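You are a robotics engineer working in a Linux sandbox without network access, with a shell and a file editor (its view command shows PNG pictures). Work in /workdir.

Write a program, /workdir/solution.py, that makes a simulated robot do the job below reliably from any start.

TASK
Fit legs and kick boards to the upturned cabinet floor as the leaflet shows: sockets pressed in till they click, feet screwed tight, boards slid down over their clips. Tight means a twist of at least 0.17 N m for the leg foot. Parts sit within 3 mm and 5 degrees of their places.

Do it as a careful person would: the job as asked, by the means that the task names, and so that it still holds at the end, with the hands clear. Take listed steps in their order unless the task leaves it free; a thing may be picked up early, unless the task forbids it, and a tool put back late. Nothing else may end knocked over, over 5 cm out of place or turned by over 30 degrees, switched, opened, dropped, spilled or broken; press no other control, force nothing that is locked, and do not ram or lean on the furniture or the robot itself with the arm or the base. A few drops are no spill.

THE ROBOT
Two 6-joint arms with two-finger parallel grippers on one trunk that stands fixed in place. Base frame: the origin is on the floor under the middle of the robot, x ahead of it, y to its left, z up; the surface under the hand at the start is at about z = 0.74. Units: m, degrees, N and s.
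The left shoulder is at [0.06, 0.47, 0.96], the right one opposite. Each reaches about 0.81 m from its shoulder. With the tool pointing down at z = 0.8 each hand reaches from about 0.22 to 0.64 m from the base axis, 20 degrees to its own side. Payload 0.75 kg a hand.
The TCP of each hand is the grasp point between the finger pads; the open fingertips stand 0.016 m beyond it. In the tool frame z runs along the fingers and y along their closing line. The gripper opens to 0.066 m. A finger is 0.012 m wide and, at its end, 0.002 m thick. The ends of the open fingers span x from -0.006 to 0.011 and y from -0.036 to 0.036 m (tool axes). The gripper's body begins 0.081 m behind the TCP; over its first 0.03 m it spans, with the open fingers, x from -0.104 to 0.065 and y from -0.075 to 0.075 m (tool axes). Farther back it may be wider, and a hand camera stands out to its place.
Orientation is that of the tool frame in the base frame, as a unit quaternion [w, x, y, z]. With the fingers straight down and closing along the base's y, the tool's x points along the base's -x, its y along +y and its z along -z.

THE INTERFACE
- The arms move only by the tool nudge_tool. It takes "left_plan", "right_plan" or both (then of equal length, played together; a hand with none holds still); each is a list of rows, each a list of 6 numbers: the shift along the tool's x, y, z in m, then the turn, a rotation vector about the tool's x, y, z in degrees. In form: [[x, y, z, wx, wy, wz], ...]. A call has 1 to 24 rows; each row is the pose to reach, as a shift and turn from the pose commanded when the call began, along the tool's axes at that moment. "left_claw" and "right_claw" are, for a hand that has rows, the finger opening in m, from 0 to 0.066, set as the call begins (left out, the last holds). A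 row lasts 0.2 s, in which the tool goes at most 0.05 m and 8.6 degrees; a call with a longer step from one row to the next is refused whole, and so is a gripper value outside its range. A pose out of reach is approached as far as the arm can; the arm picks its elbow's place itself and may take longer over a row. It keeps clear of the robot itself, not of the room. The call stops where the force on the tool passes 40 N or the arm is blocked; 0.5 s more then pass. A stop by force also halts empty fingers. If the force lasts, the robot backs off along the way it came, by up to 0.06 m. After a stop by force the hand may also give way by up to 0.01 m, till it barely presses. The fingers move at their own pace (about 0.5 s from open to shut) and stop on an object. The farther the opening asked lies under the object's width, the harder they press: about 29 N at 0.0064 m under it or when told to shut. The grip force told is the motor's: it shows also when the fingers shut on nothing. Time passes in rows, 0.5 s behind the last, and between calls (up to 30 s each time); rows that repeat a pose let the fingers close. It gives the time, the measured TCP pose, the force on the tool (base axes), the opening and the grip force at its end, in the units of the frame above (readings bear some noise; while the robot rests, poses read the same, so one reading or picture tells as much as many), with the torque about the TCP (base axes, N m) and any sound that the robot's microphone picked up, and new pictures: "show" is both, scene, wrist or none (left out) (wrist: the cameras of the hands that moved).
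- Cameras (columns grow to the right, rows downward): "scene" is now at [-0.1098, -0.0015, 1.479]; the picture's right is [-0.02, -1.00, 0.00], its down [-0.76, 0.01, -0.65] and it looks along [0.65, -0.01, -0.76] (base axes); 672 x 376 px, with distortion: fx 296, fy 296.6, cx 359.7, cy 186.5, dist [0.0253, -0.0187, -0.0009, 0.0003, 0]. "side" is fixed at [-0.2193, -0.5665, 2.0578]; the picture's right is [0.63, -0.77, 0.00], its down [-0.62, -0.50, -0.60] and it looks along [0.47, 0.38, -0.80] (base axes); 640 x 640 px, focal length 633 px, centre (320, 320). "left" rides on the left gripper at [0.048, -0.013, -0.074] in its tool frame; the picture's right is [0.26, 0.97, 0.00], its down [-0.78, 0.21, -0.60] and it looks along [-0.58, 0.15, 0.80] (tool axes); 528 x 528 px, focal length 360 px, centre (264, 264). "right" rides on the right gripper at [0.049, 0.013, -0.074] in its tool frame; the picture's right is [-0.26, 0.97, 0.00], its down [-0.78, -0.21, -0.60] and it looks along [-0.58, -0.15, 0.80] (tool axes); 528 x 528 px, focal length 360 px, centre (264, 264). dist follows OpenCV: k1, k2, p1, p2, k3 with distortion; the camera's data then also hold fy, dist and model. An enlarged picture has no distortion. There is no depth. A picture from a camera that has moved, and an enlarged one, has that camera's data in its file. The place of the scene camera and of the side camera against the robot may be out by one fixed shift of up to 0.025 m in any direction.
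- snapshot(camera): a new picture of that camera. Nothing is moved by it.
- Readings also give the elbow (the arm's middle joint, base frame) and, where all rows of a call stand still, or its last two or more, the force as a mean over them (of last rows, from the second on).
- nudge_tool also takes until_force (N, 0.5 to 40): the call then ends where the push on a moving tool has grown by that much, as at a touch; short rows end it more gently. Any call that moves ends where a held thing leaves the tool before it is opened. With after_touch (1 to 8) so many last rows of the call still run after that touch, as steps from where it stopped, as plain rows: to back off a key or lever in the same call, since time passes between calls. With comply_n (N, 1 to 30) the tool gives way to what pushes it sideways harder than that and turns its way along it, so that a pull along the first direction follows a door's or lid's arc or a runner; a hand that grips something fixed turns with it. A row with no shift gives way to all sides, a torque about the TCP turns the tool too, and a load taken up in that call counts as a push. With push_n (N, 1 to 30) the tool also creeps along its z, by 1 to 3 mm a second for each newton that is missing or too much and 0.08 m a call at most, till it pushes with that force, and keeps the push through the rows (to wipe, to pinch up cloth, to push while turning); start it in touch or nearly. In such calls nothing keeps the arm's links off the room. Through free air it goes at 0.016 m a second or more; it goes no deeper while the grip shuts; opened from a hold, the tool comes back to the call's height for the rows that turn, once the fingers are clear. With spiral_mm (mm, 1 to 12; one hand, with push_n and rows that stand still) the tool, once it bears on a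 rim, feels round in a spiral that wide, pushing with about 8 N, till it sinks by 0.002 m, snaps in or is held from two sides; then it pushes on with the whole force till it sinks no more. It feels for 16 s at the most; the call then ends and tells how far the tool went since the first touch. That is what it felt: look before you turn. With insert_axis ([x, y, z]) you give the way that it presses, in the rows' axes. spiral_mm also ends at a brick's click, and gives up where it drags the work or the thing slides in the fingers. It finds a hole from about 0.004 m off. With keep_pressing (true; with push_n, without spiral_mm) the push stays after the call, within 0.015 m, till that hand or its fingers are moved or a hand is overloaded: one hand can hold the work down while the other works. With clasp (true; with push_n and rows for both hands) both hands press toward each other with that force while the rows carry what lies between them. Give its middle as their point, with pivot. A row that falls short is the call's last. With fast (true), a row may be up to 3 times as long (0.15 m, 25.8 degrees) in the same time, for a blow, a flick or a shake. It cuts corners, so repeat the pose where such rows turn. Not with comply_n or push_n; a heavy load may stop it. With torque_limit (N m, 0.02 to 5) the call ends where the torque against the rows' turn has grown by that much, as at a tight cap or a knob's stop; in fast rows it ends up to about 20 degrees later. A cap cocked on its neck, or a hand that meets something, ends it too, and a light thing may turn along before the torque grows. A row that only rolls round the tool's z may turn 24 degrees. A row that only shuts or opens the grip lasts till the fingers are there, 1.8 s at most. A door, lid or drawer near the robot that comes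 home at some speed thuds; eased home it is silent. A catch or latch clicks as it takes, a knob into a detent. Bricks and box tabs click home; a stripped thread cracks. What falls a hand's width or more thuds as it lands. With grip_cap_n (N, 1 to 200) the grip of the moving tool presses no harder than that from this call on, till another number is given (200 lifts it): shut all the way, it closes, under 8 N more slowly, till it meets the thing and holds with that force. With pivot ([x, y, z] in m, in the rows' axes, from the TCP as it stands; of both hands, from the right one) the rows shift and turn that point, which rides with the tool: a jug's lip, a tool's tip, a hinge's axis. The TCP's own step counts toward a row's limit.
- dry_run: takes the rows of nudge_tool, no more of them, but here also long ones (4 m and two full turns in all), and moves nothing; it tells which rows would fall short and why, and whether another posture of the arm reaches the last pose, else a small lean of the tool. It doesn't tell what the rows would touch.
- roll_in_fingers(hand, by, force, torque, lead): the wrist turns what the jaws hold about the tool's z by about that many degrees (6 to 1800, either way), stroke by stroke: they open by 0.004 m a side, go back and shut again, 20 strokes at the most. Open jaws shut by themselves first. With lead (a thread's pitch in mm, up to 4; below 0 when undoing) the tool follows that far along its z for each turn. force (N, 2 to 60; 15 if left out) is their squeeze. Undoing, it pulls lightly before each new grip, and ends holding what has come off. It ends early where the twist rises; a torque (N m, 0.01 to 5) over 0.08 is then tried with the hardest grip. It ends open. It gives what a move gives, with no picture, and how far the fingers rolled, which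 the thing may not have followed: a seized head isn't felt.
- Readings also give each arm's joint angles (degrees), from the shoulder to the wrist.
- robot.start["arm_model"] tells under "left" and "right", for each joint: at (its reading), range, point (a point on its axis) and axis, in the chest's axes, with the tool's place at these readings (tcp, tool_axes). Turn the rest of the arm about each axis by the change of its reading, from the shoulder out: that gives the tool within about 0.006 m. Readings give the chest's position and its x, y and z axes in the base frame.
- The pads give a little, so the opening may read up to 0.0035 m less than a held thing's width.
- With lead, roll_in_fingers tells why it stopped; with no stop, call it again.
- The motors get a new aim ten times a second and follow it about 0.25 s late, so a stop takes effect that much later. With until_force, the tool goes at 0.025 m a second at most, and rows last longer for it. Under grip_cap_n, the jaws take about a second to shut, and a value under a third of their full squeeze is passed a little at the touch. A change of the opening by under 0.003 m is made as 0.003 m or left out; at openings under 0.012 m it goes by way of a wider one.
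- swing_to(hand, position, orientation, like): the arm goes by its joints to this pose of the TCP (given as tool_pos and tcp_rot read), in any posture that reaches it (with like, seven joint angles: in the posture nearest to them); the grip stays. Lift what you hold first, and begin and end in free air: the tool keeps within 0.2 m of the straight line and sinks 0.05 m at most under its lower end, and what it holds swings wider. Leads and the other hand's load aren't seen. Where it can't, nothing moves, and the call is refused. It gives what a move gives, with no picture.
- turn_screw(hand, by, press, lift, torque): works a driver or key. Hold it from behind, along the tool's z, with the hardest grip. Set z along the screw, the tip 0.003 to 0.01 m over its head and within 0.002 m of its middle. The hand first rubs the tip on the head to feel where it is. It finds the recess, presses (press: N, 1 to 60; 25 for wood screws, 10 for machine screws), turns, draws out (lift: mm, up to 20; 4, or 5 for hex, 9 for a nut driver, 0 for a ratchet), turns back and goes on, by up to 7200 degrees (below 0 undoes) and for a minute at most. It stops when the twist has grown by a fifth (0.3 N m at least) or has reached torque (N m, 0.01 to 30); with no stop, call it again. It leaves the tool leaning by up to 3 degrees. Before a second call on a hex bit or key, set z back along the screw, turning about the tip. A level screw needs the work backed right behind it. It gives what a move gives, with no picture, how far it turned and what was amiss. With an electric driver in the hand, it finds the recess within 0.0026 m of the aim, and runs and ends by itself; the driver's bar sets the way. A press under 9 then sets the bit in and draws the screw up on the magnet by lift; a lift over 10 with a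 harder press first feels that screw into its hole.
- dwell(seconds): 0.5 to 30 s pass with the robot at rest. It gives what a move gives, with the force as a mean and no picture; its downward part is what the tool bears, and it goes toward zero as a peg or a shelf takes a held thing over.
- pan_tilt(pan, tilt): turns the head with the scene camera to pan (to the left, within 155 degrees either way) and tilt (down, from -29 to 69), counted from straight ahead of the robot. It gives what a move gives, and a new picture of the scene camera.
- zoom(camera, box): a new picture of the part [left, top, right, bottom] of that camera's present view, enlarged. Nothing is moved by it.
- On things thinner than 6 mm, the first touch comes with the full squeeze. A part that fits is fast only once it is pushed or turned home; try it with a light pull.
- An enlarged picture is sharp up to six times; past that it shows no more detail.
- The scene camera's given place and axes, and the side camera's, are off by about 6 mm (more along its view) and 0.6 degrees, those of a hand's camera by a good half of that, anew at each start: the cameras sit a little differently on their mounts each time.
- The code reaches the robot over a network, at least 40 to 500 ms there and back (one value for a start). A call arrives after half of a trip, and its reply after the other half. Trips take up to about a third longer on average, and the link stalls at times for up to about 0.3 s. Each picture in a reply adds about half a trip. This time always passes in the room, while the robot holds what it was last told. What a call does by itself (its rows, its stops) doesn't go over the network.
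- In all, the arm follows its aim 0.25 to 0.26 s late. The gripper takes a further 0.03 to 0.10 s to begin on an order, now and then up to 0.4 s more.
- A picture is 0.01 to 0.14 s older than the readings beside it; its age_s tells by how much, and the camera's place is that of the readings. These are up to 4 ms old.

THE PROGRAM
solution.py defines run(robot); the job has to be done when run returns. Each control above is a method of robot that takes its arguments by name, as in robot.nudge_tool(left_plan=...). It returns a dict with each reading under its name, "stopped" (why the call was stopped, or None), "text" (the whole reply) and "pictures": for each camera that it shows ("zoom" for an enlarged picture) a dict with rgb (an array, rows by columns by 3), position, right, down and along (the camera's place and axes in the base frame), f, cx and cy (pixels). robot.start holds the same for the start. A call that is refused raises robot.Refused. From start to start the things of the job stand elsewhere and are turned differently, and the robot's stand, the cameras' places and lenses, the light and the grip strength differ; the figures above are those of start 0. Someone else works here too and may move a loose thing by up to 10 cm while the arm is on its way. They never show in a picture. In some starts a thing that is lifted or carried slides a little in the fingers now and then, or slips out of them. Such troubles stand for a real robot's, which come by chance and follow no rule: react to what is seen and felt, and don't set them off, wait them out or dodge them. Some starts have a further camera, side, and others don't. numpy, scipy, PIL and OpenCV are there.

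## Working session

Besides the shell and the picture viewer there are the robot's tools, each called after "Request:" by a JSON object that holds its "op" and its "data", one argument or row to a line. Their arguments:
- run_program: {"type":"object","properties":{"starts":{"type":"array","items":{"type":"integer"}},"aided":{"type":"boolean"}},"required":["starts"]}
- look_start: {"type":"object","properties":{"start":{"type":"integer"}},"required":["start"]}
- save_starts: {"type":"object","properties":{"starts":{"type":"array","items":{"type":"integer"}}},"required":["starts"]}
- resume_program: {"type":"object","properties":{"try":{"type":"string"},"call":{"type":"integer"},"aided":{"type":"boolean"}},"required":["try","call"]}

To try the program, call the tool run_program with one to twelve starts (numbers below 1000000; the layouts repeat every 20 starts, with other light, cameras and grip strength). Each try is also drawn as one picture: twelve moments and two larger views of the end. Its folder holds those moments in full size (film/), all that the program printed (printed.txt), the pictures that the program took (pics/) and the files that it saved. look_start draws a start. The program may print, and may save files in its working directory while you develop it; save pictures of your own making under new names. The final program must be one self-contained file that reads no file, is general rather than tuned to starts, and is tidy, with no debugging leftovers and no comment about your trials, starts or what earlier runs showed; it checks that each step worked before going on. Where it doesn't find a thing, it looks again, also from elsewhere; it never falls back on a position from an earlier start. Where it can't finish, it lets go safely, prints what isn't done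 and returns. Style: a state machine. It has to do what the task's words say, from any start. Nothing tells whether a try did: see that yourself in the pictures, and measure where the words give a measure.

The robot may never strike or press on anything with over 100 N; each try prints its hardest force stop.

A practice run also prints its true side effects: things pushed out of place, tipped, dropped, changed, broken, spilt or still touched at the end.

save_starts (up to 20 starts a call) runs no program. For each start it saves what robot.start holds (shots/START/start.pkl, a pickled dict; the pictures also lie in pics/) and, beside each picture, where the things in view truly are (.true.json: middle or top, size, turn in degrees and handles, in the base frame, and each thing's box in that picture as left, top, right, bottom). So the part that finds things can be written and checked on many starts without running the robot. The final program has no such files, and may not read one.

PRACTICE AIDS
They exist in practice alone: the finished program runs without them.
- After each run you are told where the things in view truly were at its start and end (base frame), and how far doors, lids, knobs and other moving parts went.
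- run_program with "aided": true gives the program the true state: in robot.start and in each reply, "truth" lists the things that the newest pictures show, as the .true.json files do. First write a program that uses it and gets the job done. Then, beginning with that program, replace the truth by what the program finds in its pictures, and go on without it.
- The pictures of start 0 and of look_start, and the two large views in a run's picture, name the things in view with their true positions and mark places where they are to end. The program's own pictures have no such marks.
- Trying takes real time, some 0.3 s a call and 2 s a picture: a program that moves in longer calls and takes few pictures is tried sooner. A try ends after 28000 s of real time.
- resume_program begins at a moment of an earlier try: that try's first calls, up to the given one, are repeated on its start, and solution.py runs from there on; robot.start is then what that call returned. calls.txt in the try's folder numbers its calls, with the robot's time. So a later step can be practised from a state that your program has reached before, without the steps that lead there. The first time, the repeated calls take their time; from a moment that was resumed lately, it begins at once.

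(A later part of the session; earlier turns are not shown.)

View /workdir/start0/pics/000_scene.png

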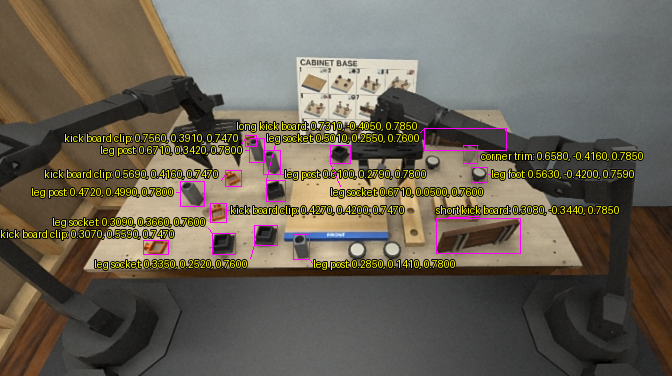

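```bash
cd /workdir && cat cal0.py cal3.py exp8.py && ls tmp pics && cat shots/0/pics/*scene.true.json | head -c 3000; ls shots/0 shots/0/pics
```

```text
import pickle, numpy as np, cv2, itertools
from scipy.spatial.transform import Rotation as Rot
from scipy.optimize import least_squares
np.set_printoptions(precision=4,suppress=True,linewidth=160)
def camRT(p): return np.array([p['right'],p['down'],p['along']]).T,np.array(p['position'])
def blobs(p):
    g=cv2.GaussianBlur(p['rgb'][...,0].astype(np.float32),(0,0),.6)
    bg=cv2.morphologyEx(g,cv2.MORPH_CLOSE,cv2.getStructuringElement(cv2.MORPH_ELLIPSE,(25,25)))
    r=g/np.maximum(bg,1)
    n,l,st,ce=cv2.connectedComponentsWithStats((r<.68).astype(np.uint8))
    out=[]
    for i in range(1,n):
        x,y,w,h,a=st[i]
        if a<8 or a>400 or a<.55*w*h or x<4 or y<4 or x+w>g.shape[1]-4 or y+h>g.shape[0]-4: continue
        m=(l[y-4:y+h+4,x-4:x+w+4]==i).astype(np.uint8); d=cv2.dilate(m,np.ones((5,5),np.uint8))>0; ring=(cv2.dilate(m,np.ones((9,9),np.uint8))>0)&~d
        G=g[y-4:y+h+4,x-4:x+w+4]; b=np.median(G[ring])
        if G[ring].min()<.85*b: continue
        rgb=p['rgb'][y-4:y+h+4,x-4:x+w+4][ring].mean(0)
        if rgb[2]>.72*rgb[0]: continue
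        W=np.clip((.95*b-G)/(.45*b),0,1)*d
        if W.sum()<3: continue
        yy,xx=np.mgrid[y-4:y+h+4,x-4:x+w+4]
        out.append([(W*xx).sum()/W.sum()+.5,(W*yy).sum()/W.sum()+.5,W.sum()])
    return np.array(out).reshape(-1,3)
def pattern(a=.03,bx=.125,by=.16):
    return np.array([[sx*bx/2+ux*a/2,sy*by/2+uy*a/2,0] for sx in(-1,1) for sy in(-1,1) for ux in(-1,1) for uy in(-1,1)])
def match(p,C):
    B=blobs(p); R,t=camRT(p)
    if len(B)<8: return None
    n=np.c_[(B[:,0]-p['cx'])/p['f'],(B[:,1]-p['cy'])/p['f'],np.ones(len(B))]
    d=n@R.T; W=(t+d*((.758-t[2])/d[:,2])[:,None])[:,:2]
    M=pattern()[:,:2]; best=None
    for i in range(len(W)):
        for k in range(16):
            if np.linalg.norm(W[i]-M[k]-C)>.06: continue
            for yaw in(-12,-9,-6,-3,0,3,6,9,12):
                Rr=Rot.from_euler('z',yaw,degrees=True).as_matrix()[:2,:2]
                P=(M-M[k])@Rr.T+W[i]
                for it,th in enumerate((.012,.008,.005)):
                    D=np.linalg.norm(P[:,None]-W[None],axis=2); j=D.argmin(1); ok=D.min(1)<th
                    if len(set(j[ok]))<7 or len(set(j[ok]))<ok.sum(): break
                    A=np.linalg.lstsq(np.c_[M[ok],np.ones(ok.sum())],W[j[ok]],rcond=None)[0]; P=np.c_[M,np.ones(16)]@A
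                else:
                    if best is None or ok.sum()>best[0]: best=(ok.sum(),np.where(ok)[0],j[ok])
    if best is None or best[0]<10: return None
    return best[1],n[best[2],:2],B[best[2],2]
if __name__=='__main__':
  out={}
  for s,C in((0,[.464,.057]),(20,[.464,.057]),(8,[.47,.0])):
    L=pickle.load(open(f'runs/004_start{s}/log.pkl','rb'))['log']; V=[]
    for l in L:
        if l['tag']!='cal': continue
        h=l['args']['camera']; p=l['reply']['pictures'][h]; m=match(p,np.array(C))
        if m is None: continue
        V.append(dict(h=h,idx=m[0],n=m[1],area=m[2],cam=camRT(p),state=l['state'],cmd=l['cmd'][h]))
    print(s,len(V),[len(v['idx']) for v in V]); out[s]=V
  pickle.dump(out,open('tmp/cal.pkl','wb'))
from cal2 import *
def ik_ref(h,q,p,R):
    q=q.copy()
    for i in range(3):
        p0,R0,P,A=fk(h,q); J=np.r_[np.cross(A,p0-P).T,A.T]
        q+=np.linalg.solve(J.T@J+1e-7*np.eye(6),J.T@np.r_[p-p0,Rot.from_matrix(R@R0.T).as_rotvec()])
    return q
def torque(h,q):
    p,R,P,A=fk(h,q); g=np.array([0,0,-9.81]); t=np.zeros(6)
    for m,c,n in((.8,(P[1]*.3+P[2]*.7),2),(.7,(P[2]+P[3])/2,3),(.9,P[3]+R[:,2]*.11+R[:,0]*.01,6)):
        t[:n]+=np.sum(np.cross(c-P[:n],m*g)*A[:n],1)
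    return t
def prep(s):
    V={h:views(s,h) for h in('left','right')}
    for h in V:
        for v in V[h]:
            v['q']=ik_ref(h,v['q'],v['p'],v['Rt']); v['tau']=torque(h,v['q'])
            v['qc']=ik_ref(h,v['q'],*v['cmd'])
            v['Rc']=v['Rt'].T@v['cam'][0]; v['tc']=v['Rt'].T@(v['cam'][1]-v['p'])
        Rc=Rot.from_matrix([v['Rc'] for v in V[h]]).mean().as_matrix(); tc=np.mean([v['tc'] for v in V[h]],0)
        for v in V[h]: v['Rc']=Rc; v['tc']=tc
    return V
def fit(V,feat,nf,sig,show=True):
    def res(x,raw=False):
        Rf=Ax(2,x[3]); tf=x[:3]; out=[]; pri=[]
        for k,h in enumerate(V):
            y=x[4+k*(12+nf):4+(k+1)*(12+nf)]
            pri.append(y/np.r_[[.06]*6,[.006]*3,[.004]*3,sig]*.2)
            for v in V[h]:
                p,R,_,_=fk(h,v['q']+y[:6]+feat(v,y[12:]))
                Rc=R@v['Rc']@rv(y[6:9]); tc=p+R@(v['tc']+y[9:12])
                Ro=Rf@v['R']; to=Rf@v['t']+tf
                out.append(np.r_[(to-tc)*1e3,Rot.from_matrix(Ro@Rc.T).as_rotvec(degrees=True)*3])
        if raw: return np.array(out)/[1,1,1,3,3,3]
        return np.r_[np.ravel(out),np.ravel(pri)]
    x=np.r_[.475,.05,.758,0,np.zeros(2*(12+nf))]
    r=least_squares(res,x,x_scale=.01); x=r.x; e=res(x,True)
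    print('floor',x[:3],np.degrees(x[3]),'rms',e.std(0))
    if show:
      for k,h in enumerate(V):
        y=x[4+k*(12+nf):4+(k+1)*(12+nf)]; print(' ',h,np.round(np.degrees(y[:6]),2),np.round(np.degrees(y[6:9]),2),np.round(y[9:12]*1e3,1),np.round(np.degrees(y[12:]),2))
    return x,e
if __name__=='__main__':
  for s in(0,20,8):
    V=prep(s)
    fit(V,lambda v,y:0,0,[])
    fit(V,lambda v,y:y*v['tau'],6,[.02]*6)
    fit(V,lambda v,y:y[:6]*v['tau']+y[6:]*np.tanh((v['qc']-v['q'])/.001),12,[.02]*12)
def run(robot):
    robot=Recorder(robot); np.set_printoptions(precision=2,suppress=True,linewidth=170,formatter={'float':lambda v:f'{v:6.2f}'})
    a=Arm(robot,'left'); b=Arm(robot,'right'); b.swing(b.solve(shift(.25,-.55,1.05)@TOOL_DOWN))
    out=open('o.txt','w')
    def sw(aim):
        a.swing(aim-a.lead(aim,0)-(a.lead(aim-a.lead(aim,0),0)-a.lead(aim,0)))
    for T in (shift(.56,.1,.96)@turn('y',-35)@TOOL_DOWN,):
        q=a.solve(T); a.swing(q); print('posture',q/DEG,file=out)
        for name,d,pre,n in(('J1',[.025,0,0,0,0,0],2,14),('J6',[0,0,0,0,0,.1],2,14),('J5',[0,0,0,0,.08,0],2,14),('weak',[0,-.1,.2,0,-.1,0],7,14)):
            d=np.array(d)*DEG; sw(a.aim+d/abs(d).max()*pre*DEG); q0=a.joints; S=[]
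            for i in range(n):
                sw(a.aim+d); S.append((a.joints-q0)/DEG)
            S=np.array(S)
            for j in range(6):
                if abs(S[:,j]).max()>.09: print(name,j+1,S[:,j],file=out)
        print([l['reply']['time_s'] for l in robot.log[-5:]],robot.log[-1]['reply']['text'][:100],file=out)
        sw(a.aim+np.array([0,.5,0,0,0,0])*DEG); base=a.aim
        for s in(.4,-.4,0,.4,-.4,0):
            q0=a.joints; sw(base+np.array([0,s,0,0,0,0])*DEG); print('J2',s,(a.joints-q0)/DEG,(a.aim-a.joints)/DEG,file=out)
        q0=a.joints; a.send([a.aim]*3); print('nudge hold',(a.joints-q0)/DEG,file=out)
    out.close(); robot.save()
pics:

tmp:
a.png
b.png
c.png
cal.pkl
{"time_s": 0.0, "things": [{"name": "leg post", "centre": [0.671, 0.342, 0.78], "size": [0.03, 0.03, 0.08], "yaw": -5.0, "tilt": 0, "foot_top_z": [0.74, 0.82], "box": [249, 138, 264, 162]}, {"name": "leg post", "centre": [0.285, 0.141, 0.78], "size": [0.03, 0.03, 0.08], "yaw": -83.0, "tilt": 0, "foot_top_z": [0.74, 0.82], "box": [293, 234, 309, 259]}, {"name": "leg post", "centre": [0.472, 0.499, 0.78], "size": [0.03, 0.03, 0.08], "yaw": 76.0, "tilt": 0, "foot_top_z": [0.74, 0.82], "box": [180, 181, 204, 206]}, {"name": "leg post", "centre": [0.61, 0.279, 0.78], "size": [0.03, 0.03, 0.08], "yaw": -123.0, "tilt": 0, "foot_top_z": [0.74, 0.82], "box": [263, 150, 280, 174]}, {"name": "kick board clip", "centre": [0.569, 0.416, 0.747], "size": [0.038, 0.054, 0.014], "yaw": 128.0, "tilt": 0, "foot_top_z": [0.74, 0.754], "box": [225, 170, 241, 186]}, {"name": "kick board clip", "centre": [0.427, 0.42, 0.747], "size": [0.038, 0.054, 0.014], "yaw": 111.0, "tilt": 0, "foot_top_z": [0.74, 0.754], "box": [210, 203, 226, 222]}, {"name": "kick board clip", "centre": [0.307, 0.559, 0.747], "size":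 [0.038, 0.054, 0.014], "yaw": 176.0, "tilt": 0, "foot_top_z": [0.74, 0.754], "box": [143, 240, 168, 254]}, {"name": "kick board clip", "centre": [0.756, 0.391, 0.747], "size": [0.038, 0.054, 0.014], "yaw": -66.0, "tilt": 0, "foot_top_z": [0.74, 0.754], "box": [245, 135, 256, 146]}, {"name": "long kick board", "centre": [0.731, -0.405, 0.785], "size": [0.27, 0.023, 0.09], "yaw": 83.0, "tilt": 0, "foot_top_z": [0.74, 0.83], "box": [424, 128, 506, 150]}, {"name": "short kick board", "centre": [0.308, -0.344, 0.785], "size": [0.215, 0.023, 0.09], "yaw": 101.0, "tilt": 0, "foot_top_z": [0.74, 0.83], "box": [436, 218, 520, 253]}, {"name": "corner trim", "centre": [0.658, -0.416, 0.785], "size": [0.028, 0.028, 0.09], "yaw": -128.0, "tilt": 0, "foot_top_z": [0.74, 0.83], "box": [463, 145, 477, 163]}, {"name": "leg socket", "centre": [0.335, 0.252, 0.76], "size": [0.054, 0.054, 0.04], "yaw": -94.0, "tilt": 0, "foot_top_z": [0.74, 0.78], "box": [254, 225, 277, 245]}, {"name": "leg socket", "centre": [0.309, 0.366, 0.76], "size": [0.054, 0.054, 0.04], "yaw": -83.0, "tilt": 0, "foot_top_z": [0.74, 0.78], "box": [212, 233, 235, 254]}, {"name": "leg socket", "centre": [0.671, 0.05, 0.76], "size": [0.054, 0.054, 0.04], "yaw": -35.0, "tilt": 0, "foot_top_z": [0.74, 0.78], "box": [330, 145, 350, 163]}, {"name": "leg socket", "centre": [0.501, 0.255, 0.76], "size": [0.054, 0.054, 0.04], "yaw": -158.0, "tilt": 0, "foot_top_z": [0.74, 0.78], "box": [266, 180, 285, 201]}, {"name": "leg foot", "centre": [0.563, -0.42, 0.759], "size": [0.049, 0.049, 0.038], "yaw": -98.0, "tilt": 0, "foot_top_z": [0.74, 0.778], "box": [471, 167, 487, 182]}]}shots/0:
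pics
start.pkl

shots/0/pics:
000_left.json
000_left.png
000_left.true.json
000_right.json
000_right.png
000_right.true.json
000_scene.json
000_scene.png
000_scene.true.json
000_side.json
000_side.png
000_side.true.json
```

```bash
cd /workdir && cat tools.py explib.py exp2.py && python3 -c "
import pickle
L=pickle.load(open('runs/003_start0/log.pkl','rb'))['log']
for i,l in enumerate(L):
    if l['reply'].get('pictures'): print(i,l['name'],l['tag'],{k:v['rgb'].shape for k,v in l['reply']['pictures'].items()})
"; ls runs/003_start0 runs/003_start0/pics | head -80
```

```text
import numpy as np, cv2, json, sys
from PIL import Image
def grid(files, cols, out, scale=1.0):
    ims=[np.array(Image.open(f).convert('RGB')) if isinstance(f,str) else f for f in files]
    ims=[cv2.resize(i,None,fx=scale,fy=scale,interpolation=cv2.INTER_CUBIC if scale>1 else cv2.INTER_AREA) if scale!=1 else i for i in ims]
    h=max(i.shape[0] for i in ims); w=max(i.shape[1] for i in ims)
    rows=(len(ims)+cols-1)//cols
    G=np.zeros((rows*h,cols*w,3),np.uint8)
    for k,i in enumerate(ims):
        G[(k//cols)*h:(k//cols)*h+i.shape[0],(k%cols)*w:(k%cols)*w+i.shape[1]]=i
    Image.fromarray(G).save(out)
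if __name__=='__main__':
    grid(sys.argv[4:],int(sys.argv[1]),sys.argv[3],float(sys.argv[2]))
import numpy as np, pickle, time
from scipy.spatial.transform import Rotation as Rot
def qR(q): return Rot.from_quat([q[1],q[2],q[3],q[0]]).as_matrix()
def Rq(R):
    q=Rot.from_matrix(R).as_quat(); return [float(q[3]),float(q[0]),float(q[1]),float(q[2])]
def Rz(d): return Rot.from_euler('z',d,degrees=True).as_matrix()
def Ry(d): return Rot.from_euler('y',d,degrees=True).as_matrix()
def Rx(d): return Rot.from_euler('x',d,degrees=True).as_matrix()
DOWN=np.diag([-1.,1,-1])
class Bot:
    def __init__(s,robot):
        s.r=robot; s.last=robot.start; s.log=[]; s.cmd={}
        for h in('left','right'): s.cmd[h]=s.meas(h)
    def meas(s,h): return np.array(s.last[h+'_tool_pos']),qR(s.last[h+'_tcp_rot'])
    def call(s,name,tag='',**k):
        r=getattr(s.r,name)(**k)
        if 'left_tool_pos' in r: s.last=r
        s.log.append(dict(name=name,tag=tag,args=k,reply=r,state={a:b for a,b in s.last.items() if a not in('pictures','truth')},cmd=dict(s.cmd)))
        return r
    def swing(s,h,p,R,**k):
        try:
            r=s.call('swing_to',hand=h,position=[float(v) for v in p],orientation=Rq(R),**k)
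        except s.r.Refused as e:
            print('refused',p,e); return None
        s.cmd[h]=(np.array(p,float),R); return r
    def rows(s,h,p,R,step=0.04,ang=8):
        p0,R0=s.cmd[h]; d=R0.T@(np.array(p)-p0); w=Rot.from_matrix(R0.T@R).as_rotvec(degrees=True)
        n=int(max(1,np.ceil(np.linalg.norm(d)/step),np.ceil(np.linalg.norm(w)/ang)))
        return [[float(v) for v in np.r_[d,w]*(i+1)/n] for i in range(n)]
    def move(s,h,p,R,step=0.04,ang=8,hold=0,claw=None,**k):
        rows=s.rows(h,p,R,step,ang); rows+= [rows[-1]]*hold
        k[h+'_plan']=rows
        if claw is not None: k[h+'_claw']=claw
        r=s.call('nudge_tool',**k); s.cmd[h]=(np.array(p,float),R)
        if r['stopped']: print('stopped',r['stopped'])
        return r
    def snap(s,c,tag=''): return s.call('snapshot',tag,camera=c)['pictures'][c]
    def zoom(s,c,box,tag=''): return s.call('zoom',tag,camera=c,box=[int(v) for v in box])['pictures']['zoom']
    def zoomat(s,c,pic,P,half,tag=''):
        d=np.array(P)-pic['position']; u=pic['cx']+pic['f']*(d@pic['right'])/(d@pic['along']); v=pic['cy']+pic['f']*(d@pic['down'])/(d@pic['along'])
        w=pic['f']*half/(d@pic['along']); H,W=pic['rgb'].shape[:2]
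        return s.zoom(c,[max(0,u-w),max(0,v-w),min(W,u+w),min(H,v+w)],tag)
    def save(s,n='log.pkl'): pickle.dump(dict(start=s.r.start,log=s.log),open(n,'wb'))
    def brief(s,h):
        r=s.last; p,R=s.meas(h); pc,Rc=s.cmd[h]
        return f"t={r['time_s']} p={p} err={np.round((p-pc)*1e3,1)} rot={np.round(Rot.from_matrix(R@Rc.T).as_rotvec(degrees=True),2)} F={r[h+'_ft_force']} M={r[h+'_moment']} gap={r[h+'_finger_gap']} g={r[h+'_grasp_force']}"
def Ax(i,a):
    v=np.zeros(3); v[i]=a; return Rot.from_rotvec(v).as_matrix()
FL=np.array([[0,0,1],[0,1,0],[-1,0,0.]])
def fk(h,q):
    sg=1 if h=='left' else -1
    p=np.array([.06,.47*sg,.96]); R=Ax(2,q[0]); P=[p];A=[R[:,2]]
    R=R@Ax(1,q[1]); P.append(p); A.append(R[:,1])
    p=p+R@[.06,0,.3]; R=R@Ax(1,q[2]-np.pi/2); P.append(p); A.append(R[:,1])
    p=p+R@[.3,0,0]; R=R@Ax(0,q[3]); P.append(p); A.append(R[:,0])
    R=R@Ax(1,q[4]); P.append(p); A.append(R[:,1])
    R=R@Ax(0,q[5]); P.append(p); A.append(R[:,0])
    return p+R@[.1997,0,0],R@FL,np.array(P),np.array(A)
def ik(h,p,R):
    sg=1 if h=='left' else -1
    w=np.array(p)-.1997*R[:,2]-[.06,.47*sg,.96]; L1=np.hypot(.06,.3); be=np.arctan2(.06,.3)
    r=np.hypot(w[0],w[1]); c=(w@w-L1**2-.09)/(2*L1*.3)
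    if abs(c)>.97: return None
    g=np.arccos(c); a0=np.arctan2(w[1],w[0]); a1=np.arctan2(r,w[2])-np.arctan2(.3*np.sin(g),L1+.3*c)-be; a2=g+be
    M=(Ax(2,a0)@Ax(1,a1+a2-np.pi/2)).T@R@FL.T
    q=np.array([a0,a1,a2,np.arctan2(M[1,0],-M[2,0]),np.arccos(M[0,0]),np.arctan2(M[0,1],M[0,2])])
    if q[1]>np.radians(66) or q[4]>np.radians(120) or q[4]<np.radians(15) or max(abs(q[[3,5]]))>np.radians(168): return None
    return q
def qread(st,h):
    sg=1 if h=='left' else -1
    q=np.radians(np.array(st[h+'_joint angles'])[[0,1,3,4,5,6]])*[-sg,1,1,-sg,1,-sg]
    p=np.array(st[h+'_tool_pos']); R=qR(st[h+'_tcp_rot']); el=np.array(st[h+'_elbow'])
    p0,R0,P,A=fk(h,q); J=np.r_[np.cross(A,p0-P).T,A.T]; Je=np.cross(A,P[2]-P).T; Je[:,2:]=0
    w=np.r_[[1/1e-4]*3,[1/7e-4]*3,[1/7e-4]*6,[1/2e-4]*3]
    return q+np.linalg.lstsq(np.r_[J,np.eye(6),Je]*w[:,None],np.r_[p-p0,Rot.from_matrix(R@R0.T).as_rotvec(),np.zeros(6),el-P[2]]*w,rcond=None)[0]
def jrows(b,h,qs,**k):
    p0,R0=b.cmd[h]; rows=[]
    for q in qs:
        p,R=fk(h,q)[:2]; rows.append([float(v) for v in np.r_[R0.T@(p-p0),Rot.from_matrix(R0.T@R).as_rotvec(degrees=True)]])
    k[h+'_plan']=rows; r=b.call('nudge_tool',**k); b.cmd[h]=(p,R)
    if r['stopped']: print('stopped',r['stopped'])
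    return r
def like(h,q):
    sg=1 if h=='left' else -1
    return [float(v) for v in np.insert(np.degrees(q*[-sg,1,1,-sg,1,-sg]),2,0)]
def run(robot):
    b=Bot(robot); rng=np.random.default_rng(1)
    b.swing('right',[0.3,-0.45,1.05],DOWN); b.swing('left',[0.3,0.45,1.05],DOWN)
    b.call('pan_tilt',pan=0,tilt=52)
    b.zoom('scene',[290,130,430,230],'floor')
    C=np.array([0.47,0.02,0.758])
    for h,sg in(('left',1),('right',-1)):
        n=0
        while n<28:
            yaw=sg*rng.uniform(-130,30); pitch=rng.uniform(-25,45); dist=rng.uniform(.26,.36)
            R=Rz(yaw)@Ry(-pitch)@Rx(rng.uniform(-12,12))@DOWN
            cam=np.array([.048,-.013*sg,-.074]); al=np.array([-.58,.15*sg,.8])+[.25,0,.18]; al/=np.linalg.norm(al)
            pos=C+np.r_[rng.uniform(-.03,.03,2),0]-R@(cam+al*dist)
            w=pos-.2*R[:,2]
            if not(.3<np.linalg.norm(w-[.06,.47*sg,.96])<.595) or pos[2]<.9: continue
            if b.swing(h,pos,R) is None: continue
            n+=1
            b.snap(h,'cal')
            if n%4==0:
                b.move(h,pos+rng.uniform(-.006,.006,3),Rot.from_rotvec(rng.uniform(-2,2,3),degrees=True).as_matrix()@R); b.snap(h,'cal')
        b.swing(h,[0.3,0.45*sg,1.05],DOWN)
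    b.save()
2 snapshot  {'scene': (376, 672, 3)}
3 zoom leaf {'zoom': (378, 672, 3)}
4 zoom leaf {'zoom': (378, 672, 3)}
7 snapshot socket {'left': (528, 528, 3)}
8 zoom socket {'zoom': (528, 528, 3)}
12 snapshot socket {'left': (528, 528, 3)}
13 zoom socket {'zoom': (528, 528, 3)}
17 snapshot clip {'left': (528, 528, 3)}
18 zoom clip {'zoom': (528, 528, 3)}
22 snapshot clip {'left': (528, 528, 3)}
23 zoom clip {'zoom': (528, 528, 3)}
27 snapshot post {'left': (528, 528, 3)}
28 zoom post {'zoom': (528, 528, 3)}
33 snapshot foot {'right': (528, 528, 3)}
34 zoom foot {'zoom': (528, 528, 3)}
38 snapshot foot {'right': (528, 528, 3)}
39 zoom foot {'zoom': (528, 528, 3)}
43 snapshot trim {'right': (528, 528, 3)}
44 zoom trim {'zoom': (528, 528, 3)}
48 snapshot rail {'right': (528, 528, 3)}
49 zoom rail {'zoom': (528, 528, 3)}
runs/003_start0:
calls.txt
film
film.png
log.pkl
pics
printed.txt
solution.py

runs/003_start0/pics:
000_left.json
000_left.png
000_right.json
000_right.png
000_scene.json
000_scene.png
000_side.json
000_side.png
003_scene.json
003_scene.png
004_zoom.json
004_zoom.png
005_zoom.json
005_zoom.png
008_left.json
008_left.png
009_zoom.json
009_zoom.png
014_left.json
014_left.png
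015_zoom.json
015_zoom.png
020_left.json
020_left.png
021_zoom.json
021_zoom.png
025_left.json
025_left.png
026_zoom.json
026_zoom.png
031_left.json
031_left.png
032_zoom.json
032_zoom.png
039_right.json
039_right.png
040_zoom.json
040_zoom.png
044_right.json
044_right.png
045_zoom.json
045_zoom.png
051_right.json
051_right.png
052_zoom.json
052_zoom.png
057_right.json
057_right.png
058_zoom.json
058_zoom.png
```

```bash
cd /workdir/runs/003_start0/pics && python3 ../../../tools.py 3 1 /workdir/tmp/a.png 009_zoom.png 015_zoom.png 021_zoom.png 026_zoom.png 032_zoom.png 040_zoom.png 045_zoom.png 052_zoom.png 058_zoom.png && python3 ../../../tools.py 2 1 /workdir/tmp/b.png 008_left.png 051_right.png 004_zoom.png 005_zoom.png
```

```text
(no output)
```

View /workdir/tmp/a.png

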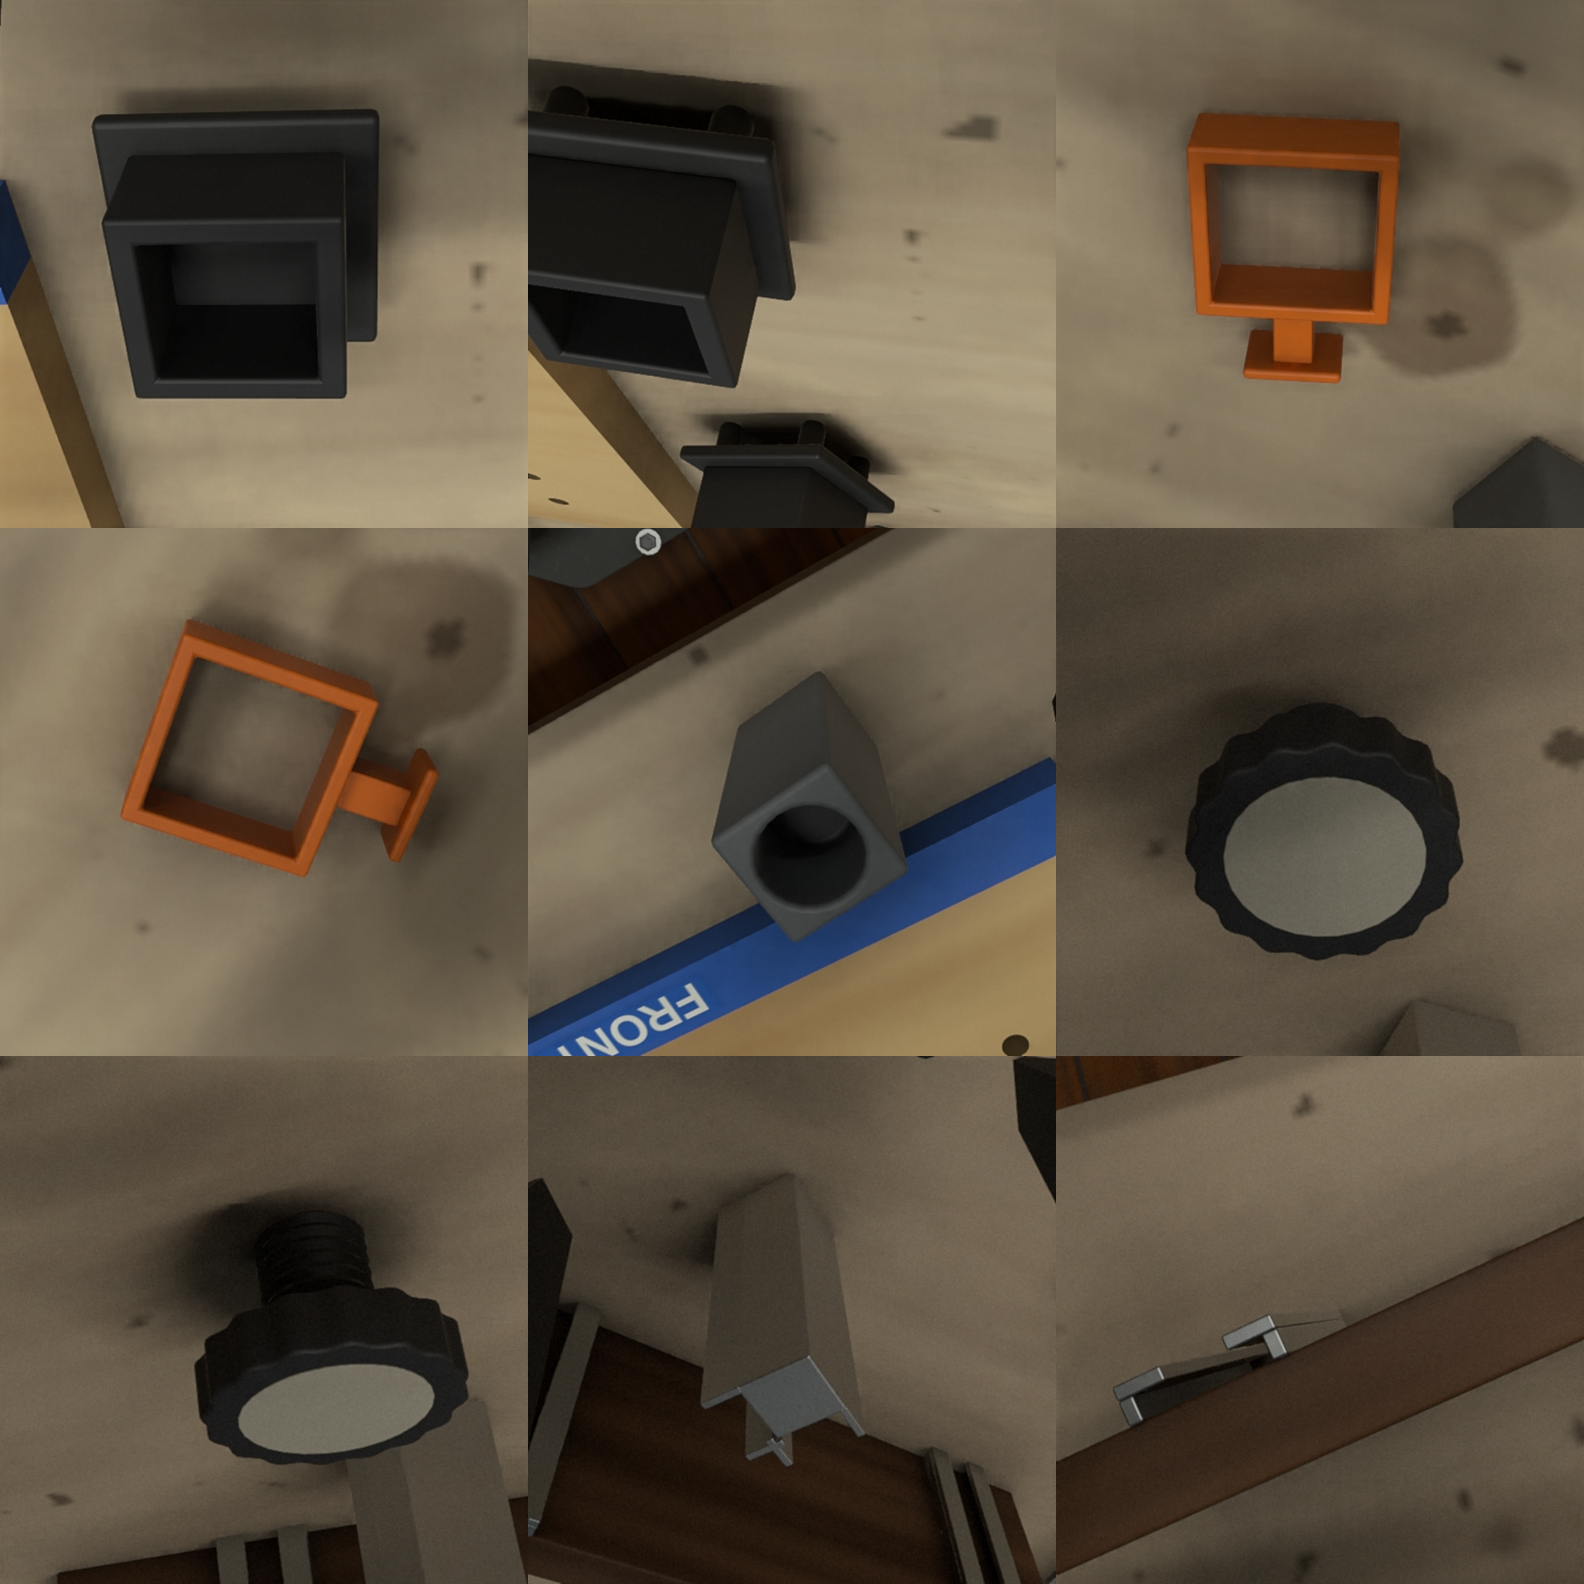

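View /workdir/tmp/b.png

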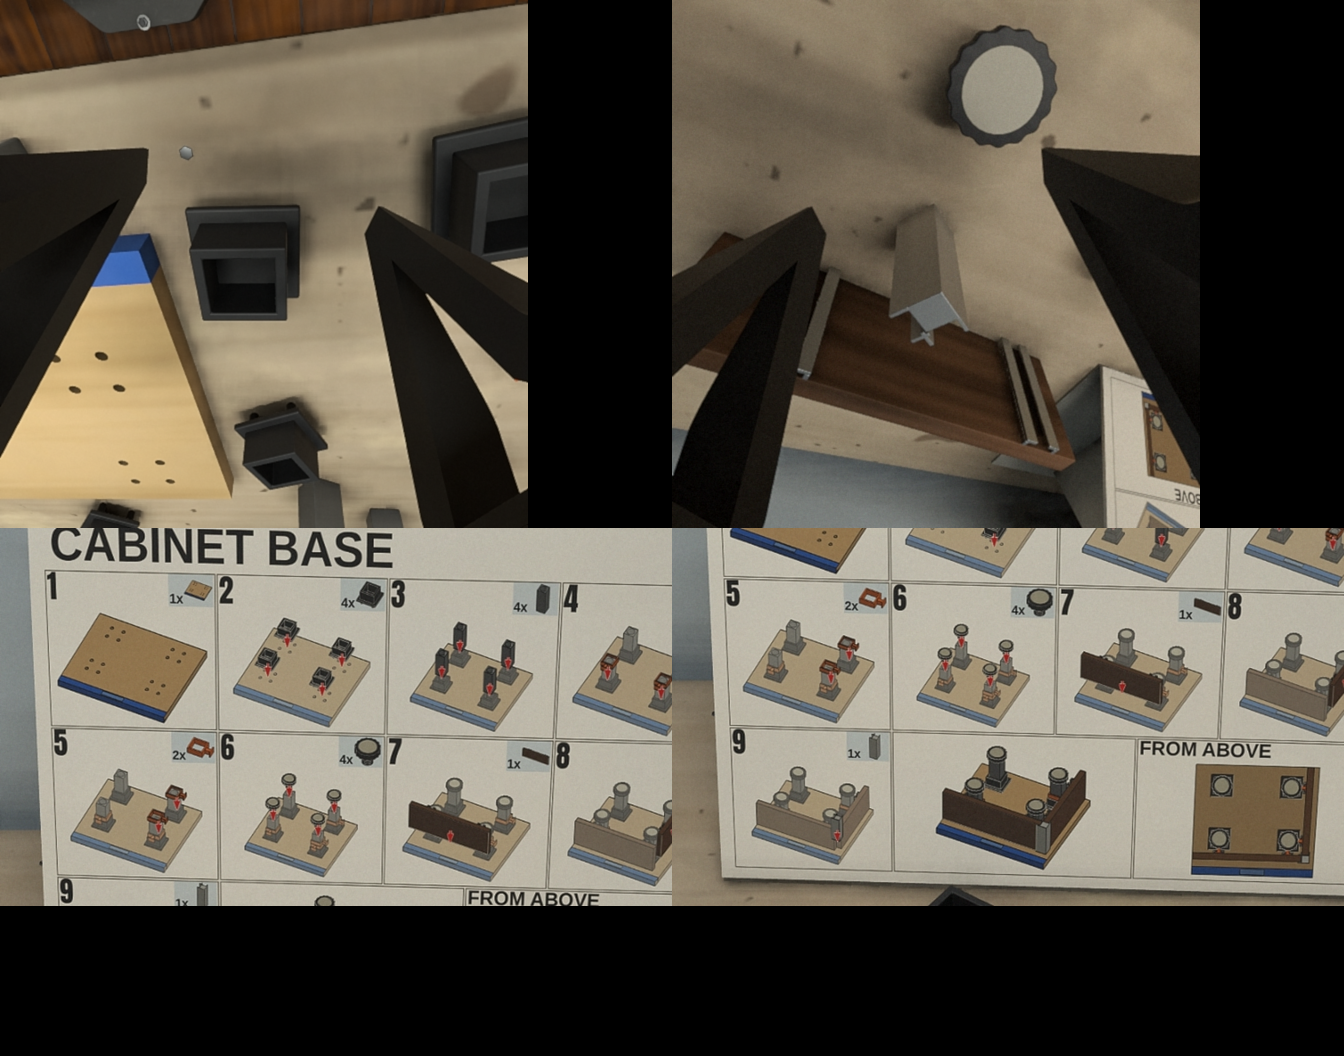

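```bash
cd /workdir && python3 -c "
import pickle,numpy as np
D=pickle.load(open('runs/003_start0/log.pkl','rb'));L=D['log']
for i in (2,3,7,8):
    for k,v in L[i]['reply']['pictures'].items(): print(L[i]['args'],{a:b for a,b in v.items() if a!='rgb'})
print(L[7]['reply'].keys()); print(L[6]['reply']['text']); print(L[6]['reply'].keys()); print(D['start'].keys())
"; python3 tools.py 4 0.6 tmp/a.png shots/{0,1,2,3,4,5,6,7,8,9,10,11,12,13,14,15,16,17,18,19}/pics/000_scene.png
```

```text
{'camera': 'scene'} {'position': array([-0.1098, -0.0015,  1.479 ]), 'right': array([-0.0154, -0.9999,  0.    ]), 'down': array([-0.7625,  0.0118, -0.6468]), 'along': array([ 0.6468, -0.01  , -0.7626]), 'f': 296.0, 'cx': 359.7, 'cy': 186.5, 'fy': 296.6, 'dist': array([ 0.0253, -0.0187, -0.0009,  0.0003,  0.    ]), 'model': 'radial', 'age_s': 0.124}
{'camera': 'scene', 'box': [292, 60, 404, 123]} {'position': array([-0.1098, -0.0015,  1.479 ]), 'right': array([-0.0154, -0.9999,  0.    ]), 'down': array([-0.7625,  0.0118, -0.6468]), 'along': array([ 0.6467, -0.01  , -0.7626]), 'f': 1780.7, 'cx': 406.2, 'cy': 756.6, 'age_s': 0.114}
{'camera': 'left'} {'position': array([0.238 , 0.2819, 0.8956]), 'right': array([0.256 , 0.9667, 0.003 ]), 'down': array([ 0.7797, -0.2083,  0.5905]), 'along': array([ 0.5714, -0.1488, -0.807 ]), 'f': 360.1, 'cx': 264.0, 'cy': 264.0, 'age_s': 0.109}
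{'camera': 'left', 'box': [148, 161, 360, 374]} {'position': array([0.238 , 0.2819, 0.8953]), 'right': array([0.256 , 0.9667, 0.0028]), 'down': array([ 0.7795, -0.2081,  0.5909]), 'along': array([ 0.5717, -0.149 , -0.8067]), 'f': 892.7, 'cx': 288.8, 'cy': 255.3, 'age_s': 0.122}
dict_keys(['stopped', 'text', 'taken', 'truth', 'pictures'])
time_s: 5.8
left_tool_pos: [0.2858, 0.2686, 0.8226]
left_tcp_rot: [-0.004, 0.256, 0.967, 0.002]
left_ft_force: [0.6, 0.7, 1.1]
left_moment: [0.02, 0.0, 0.07]
left_finger_gap: 0.0661
left_grasp_force: 0.0
left_joint angles: [41.7, 9.0, 0.0, 129.5, 0.0, 42.1, 12.0]
left_elbow: [0.1392, 0.4, 1.2469]
right_tool_pos: [0.3002, -0.4499, 1.0458]
right_tcp_rot: [-0.009, -0.001, 1.0, -0.001]
right_ft_force: [1.6, 0.7, 1.6]
right_moment: [-0.07, 0.04, -0.02]
right_finger_gap: 0.0661
right_grasp_force: 0.1
right_joint angles: [4.8, -21.6, 0.0, 114.5, 0.0, 88.1, 4.7]
right_elbow: [0.005, -0.4751, 1.2611]
left joints allow a turn about the tool's z of: [180.0, -160.0]
chest position: [-0.0001, 0.0001, 0.9601]
chest axes: [[1.0, 0.0, 0.0], [0.0, 1.0, 0.0], [0.0, 0.0, 1.0]]
head pan, tilt: [-0.9, 49.7]
dict_keys(['stopped', 'text', 'time_s', 'left_tool_pos', 'left_tcp_rot', 'left_ft_force', 'left_moment', 'left_finger_gap', 'left_grasp_force', 'left_joint angles', 'left_elbow', 'right_tool_pos', 'right_tcp_rot', 'right_ft_force', 'right_moment', 'right_finger_gap', 'right_grasp_force', 'right_joint angles', 'right_elbow', "left joints allow a turn about the tool's z of", 'chest position', 'chest axes', 'head pan, tilt', 'truth', 'pictures'])
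dict_keys(['stopped', 'text', 'time_s', 'left_tool_pos', 'left_tcp_rot', 'left_ft_force', 'left_moment', 'left_finger_gap', 'left_grasp_force', 'left_joint angles', 'left_elbow', 'right_tool_pos', 'right_tcp_rot', 'right_ft_force', 'right_moment', 'right_finger_gap', 'right_grasp_force', 'right_joint angles', 'right_elbow', 'chest position', 'chest axes', 'head pan, tilt', 'truth', 'pictures', 'arm_model'])
```

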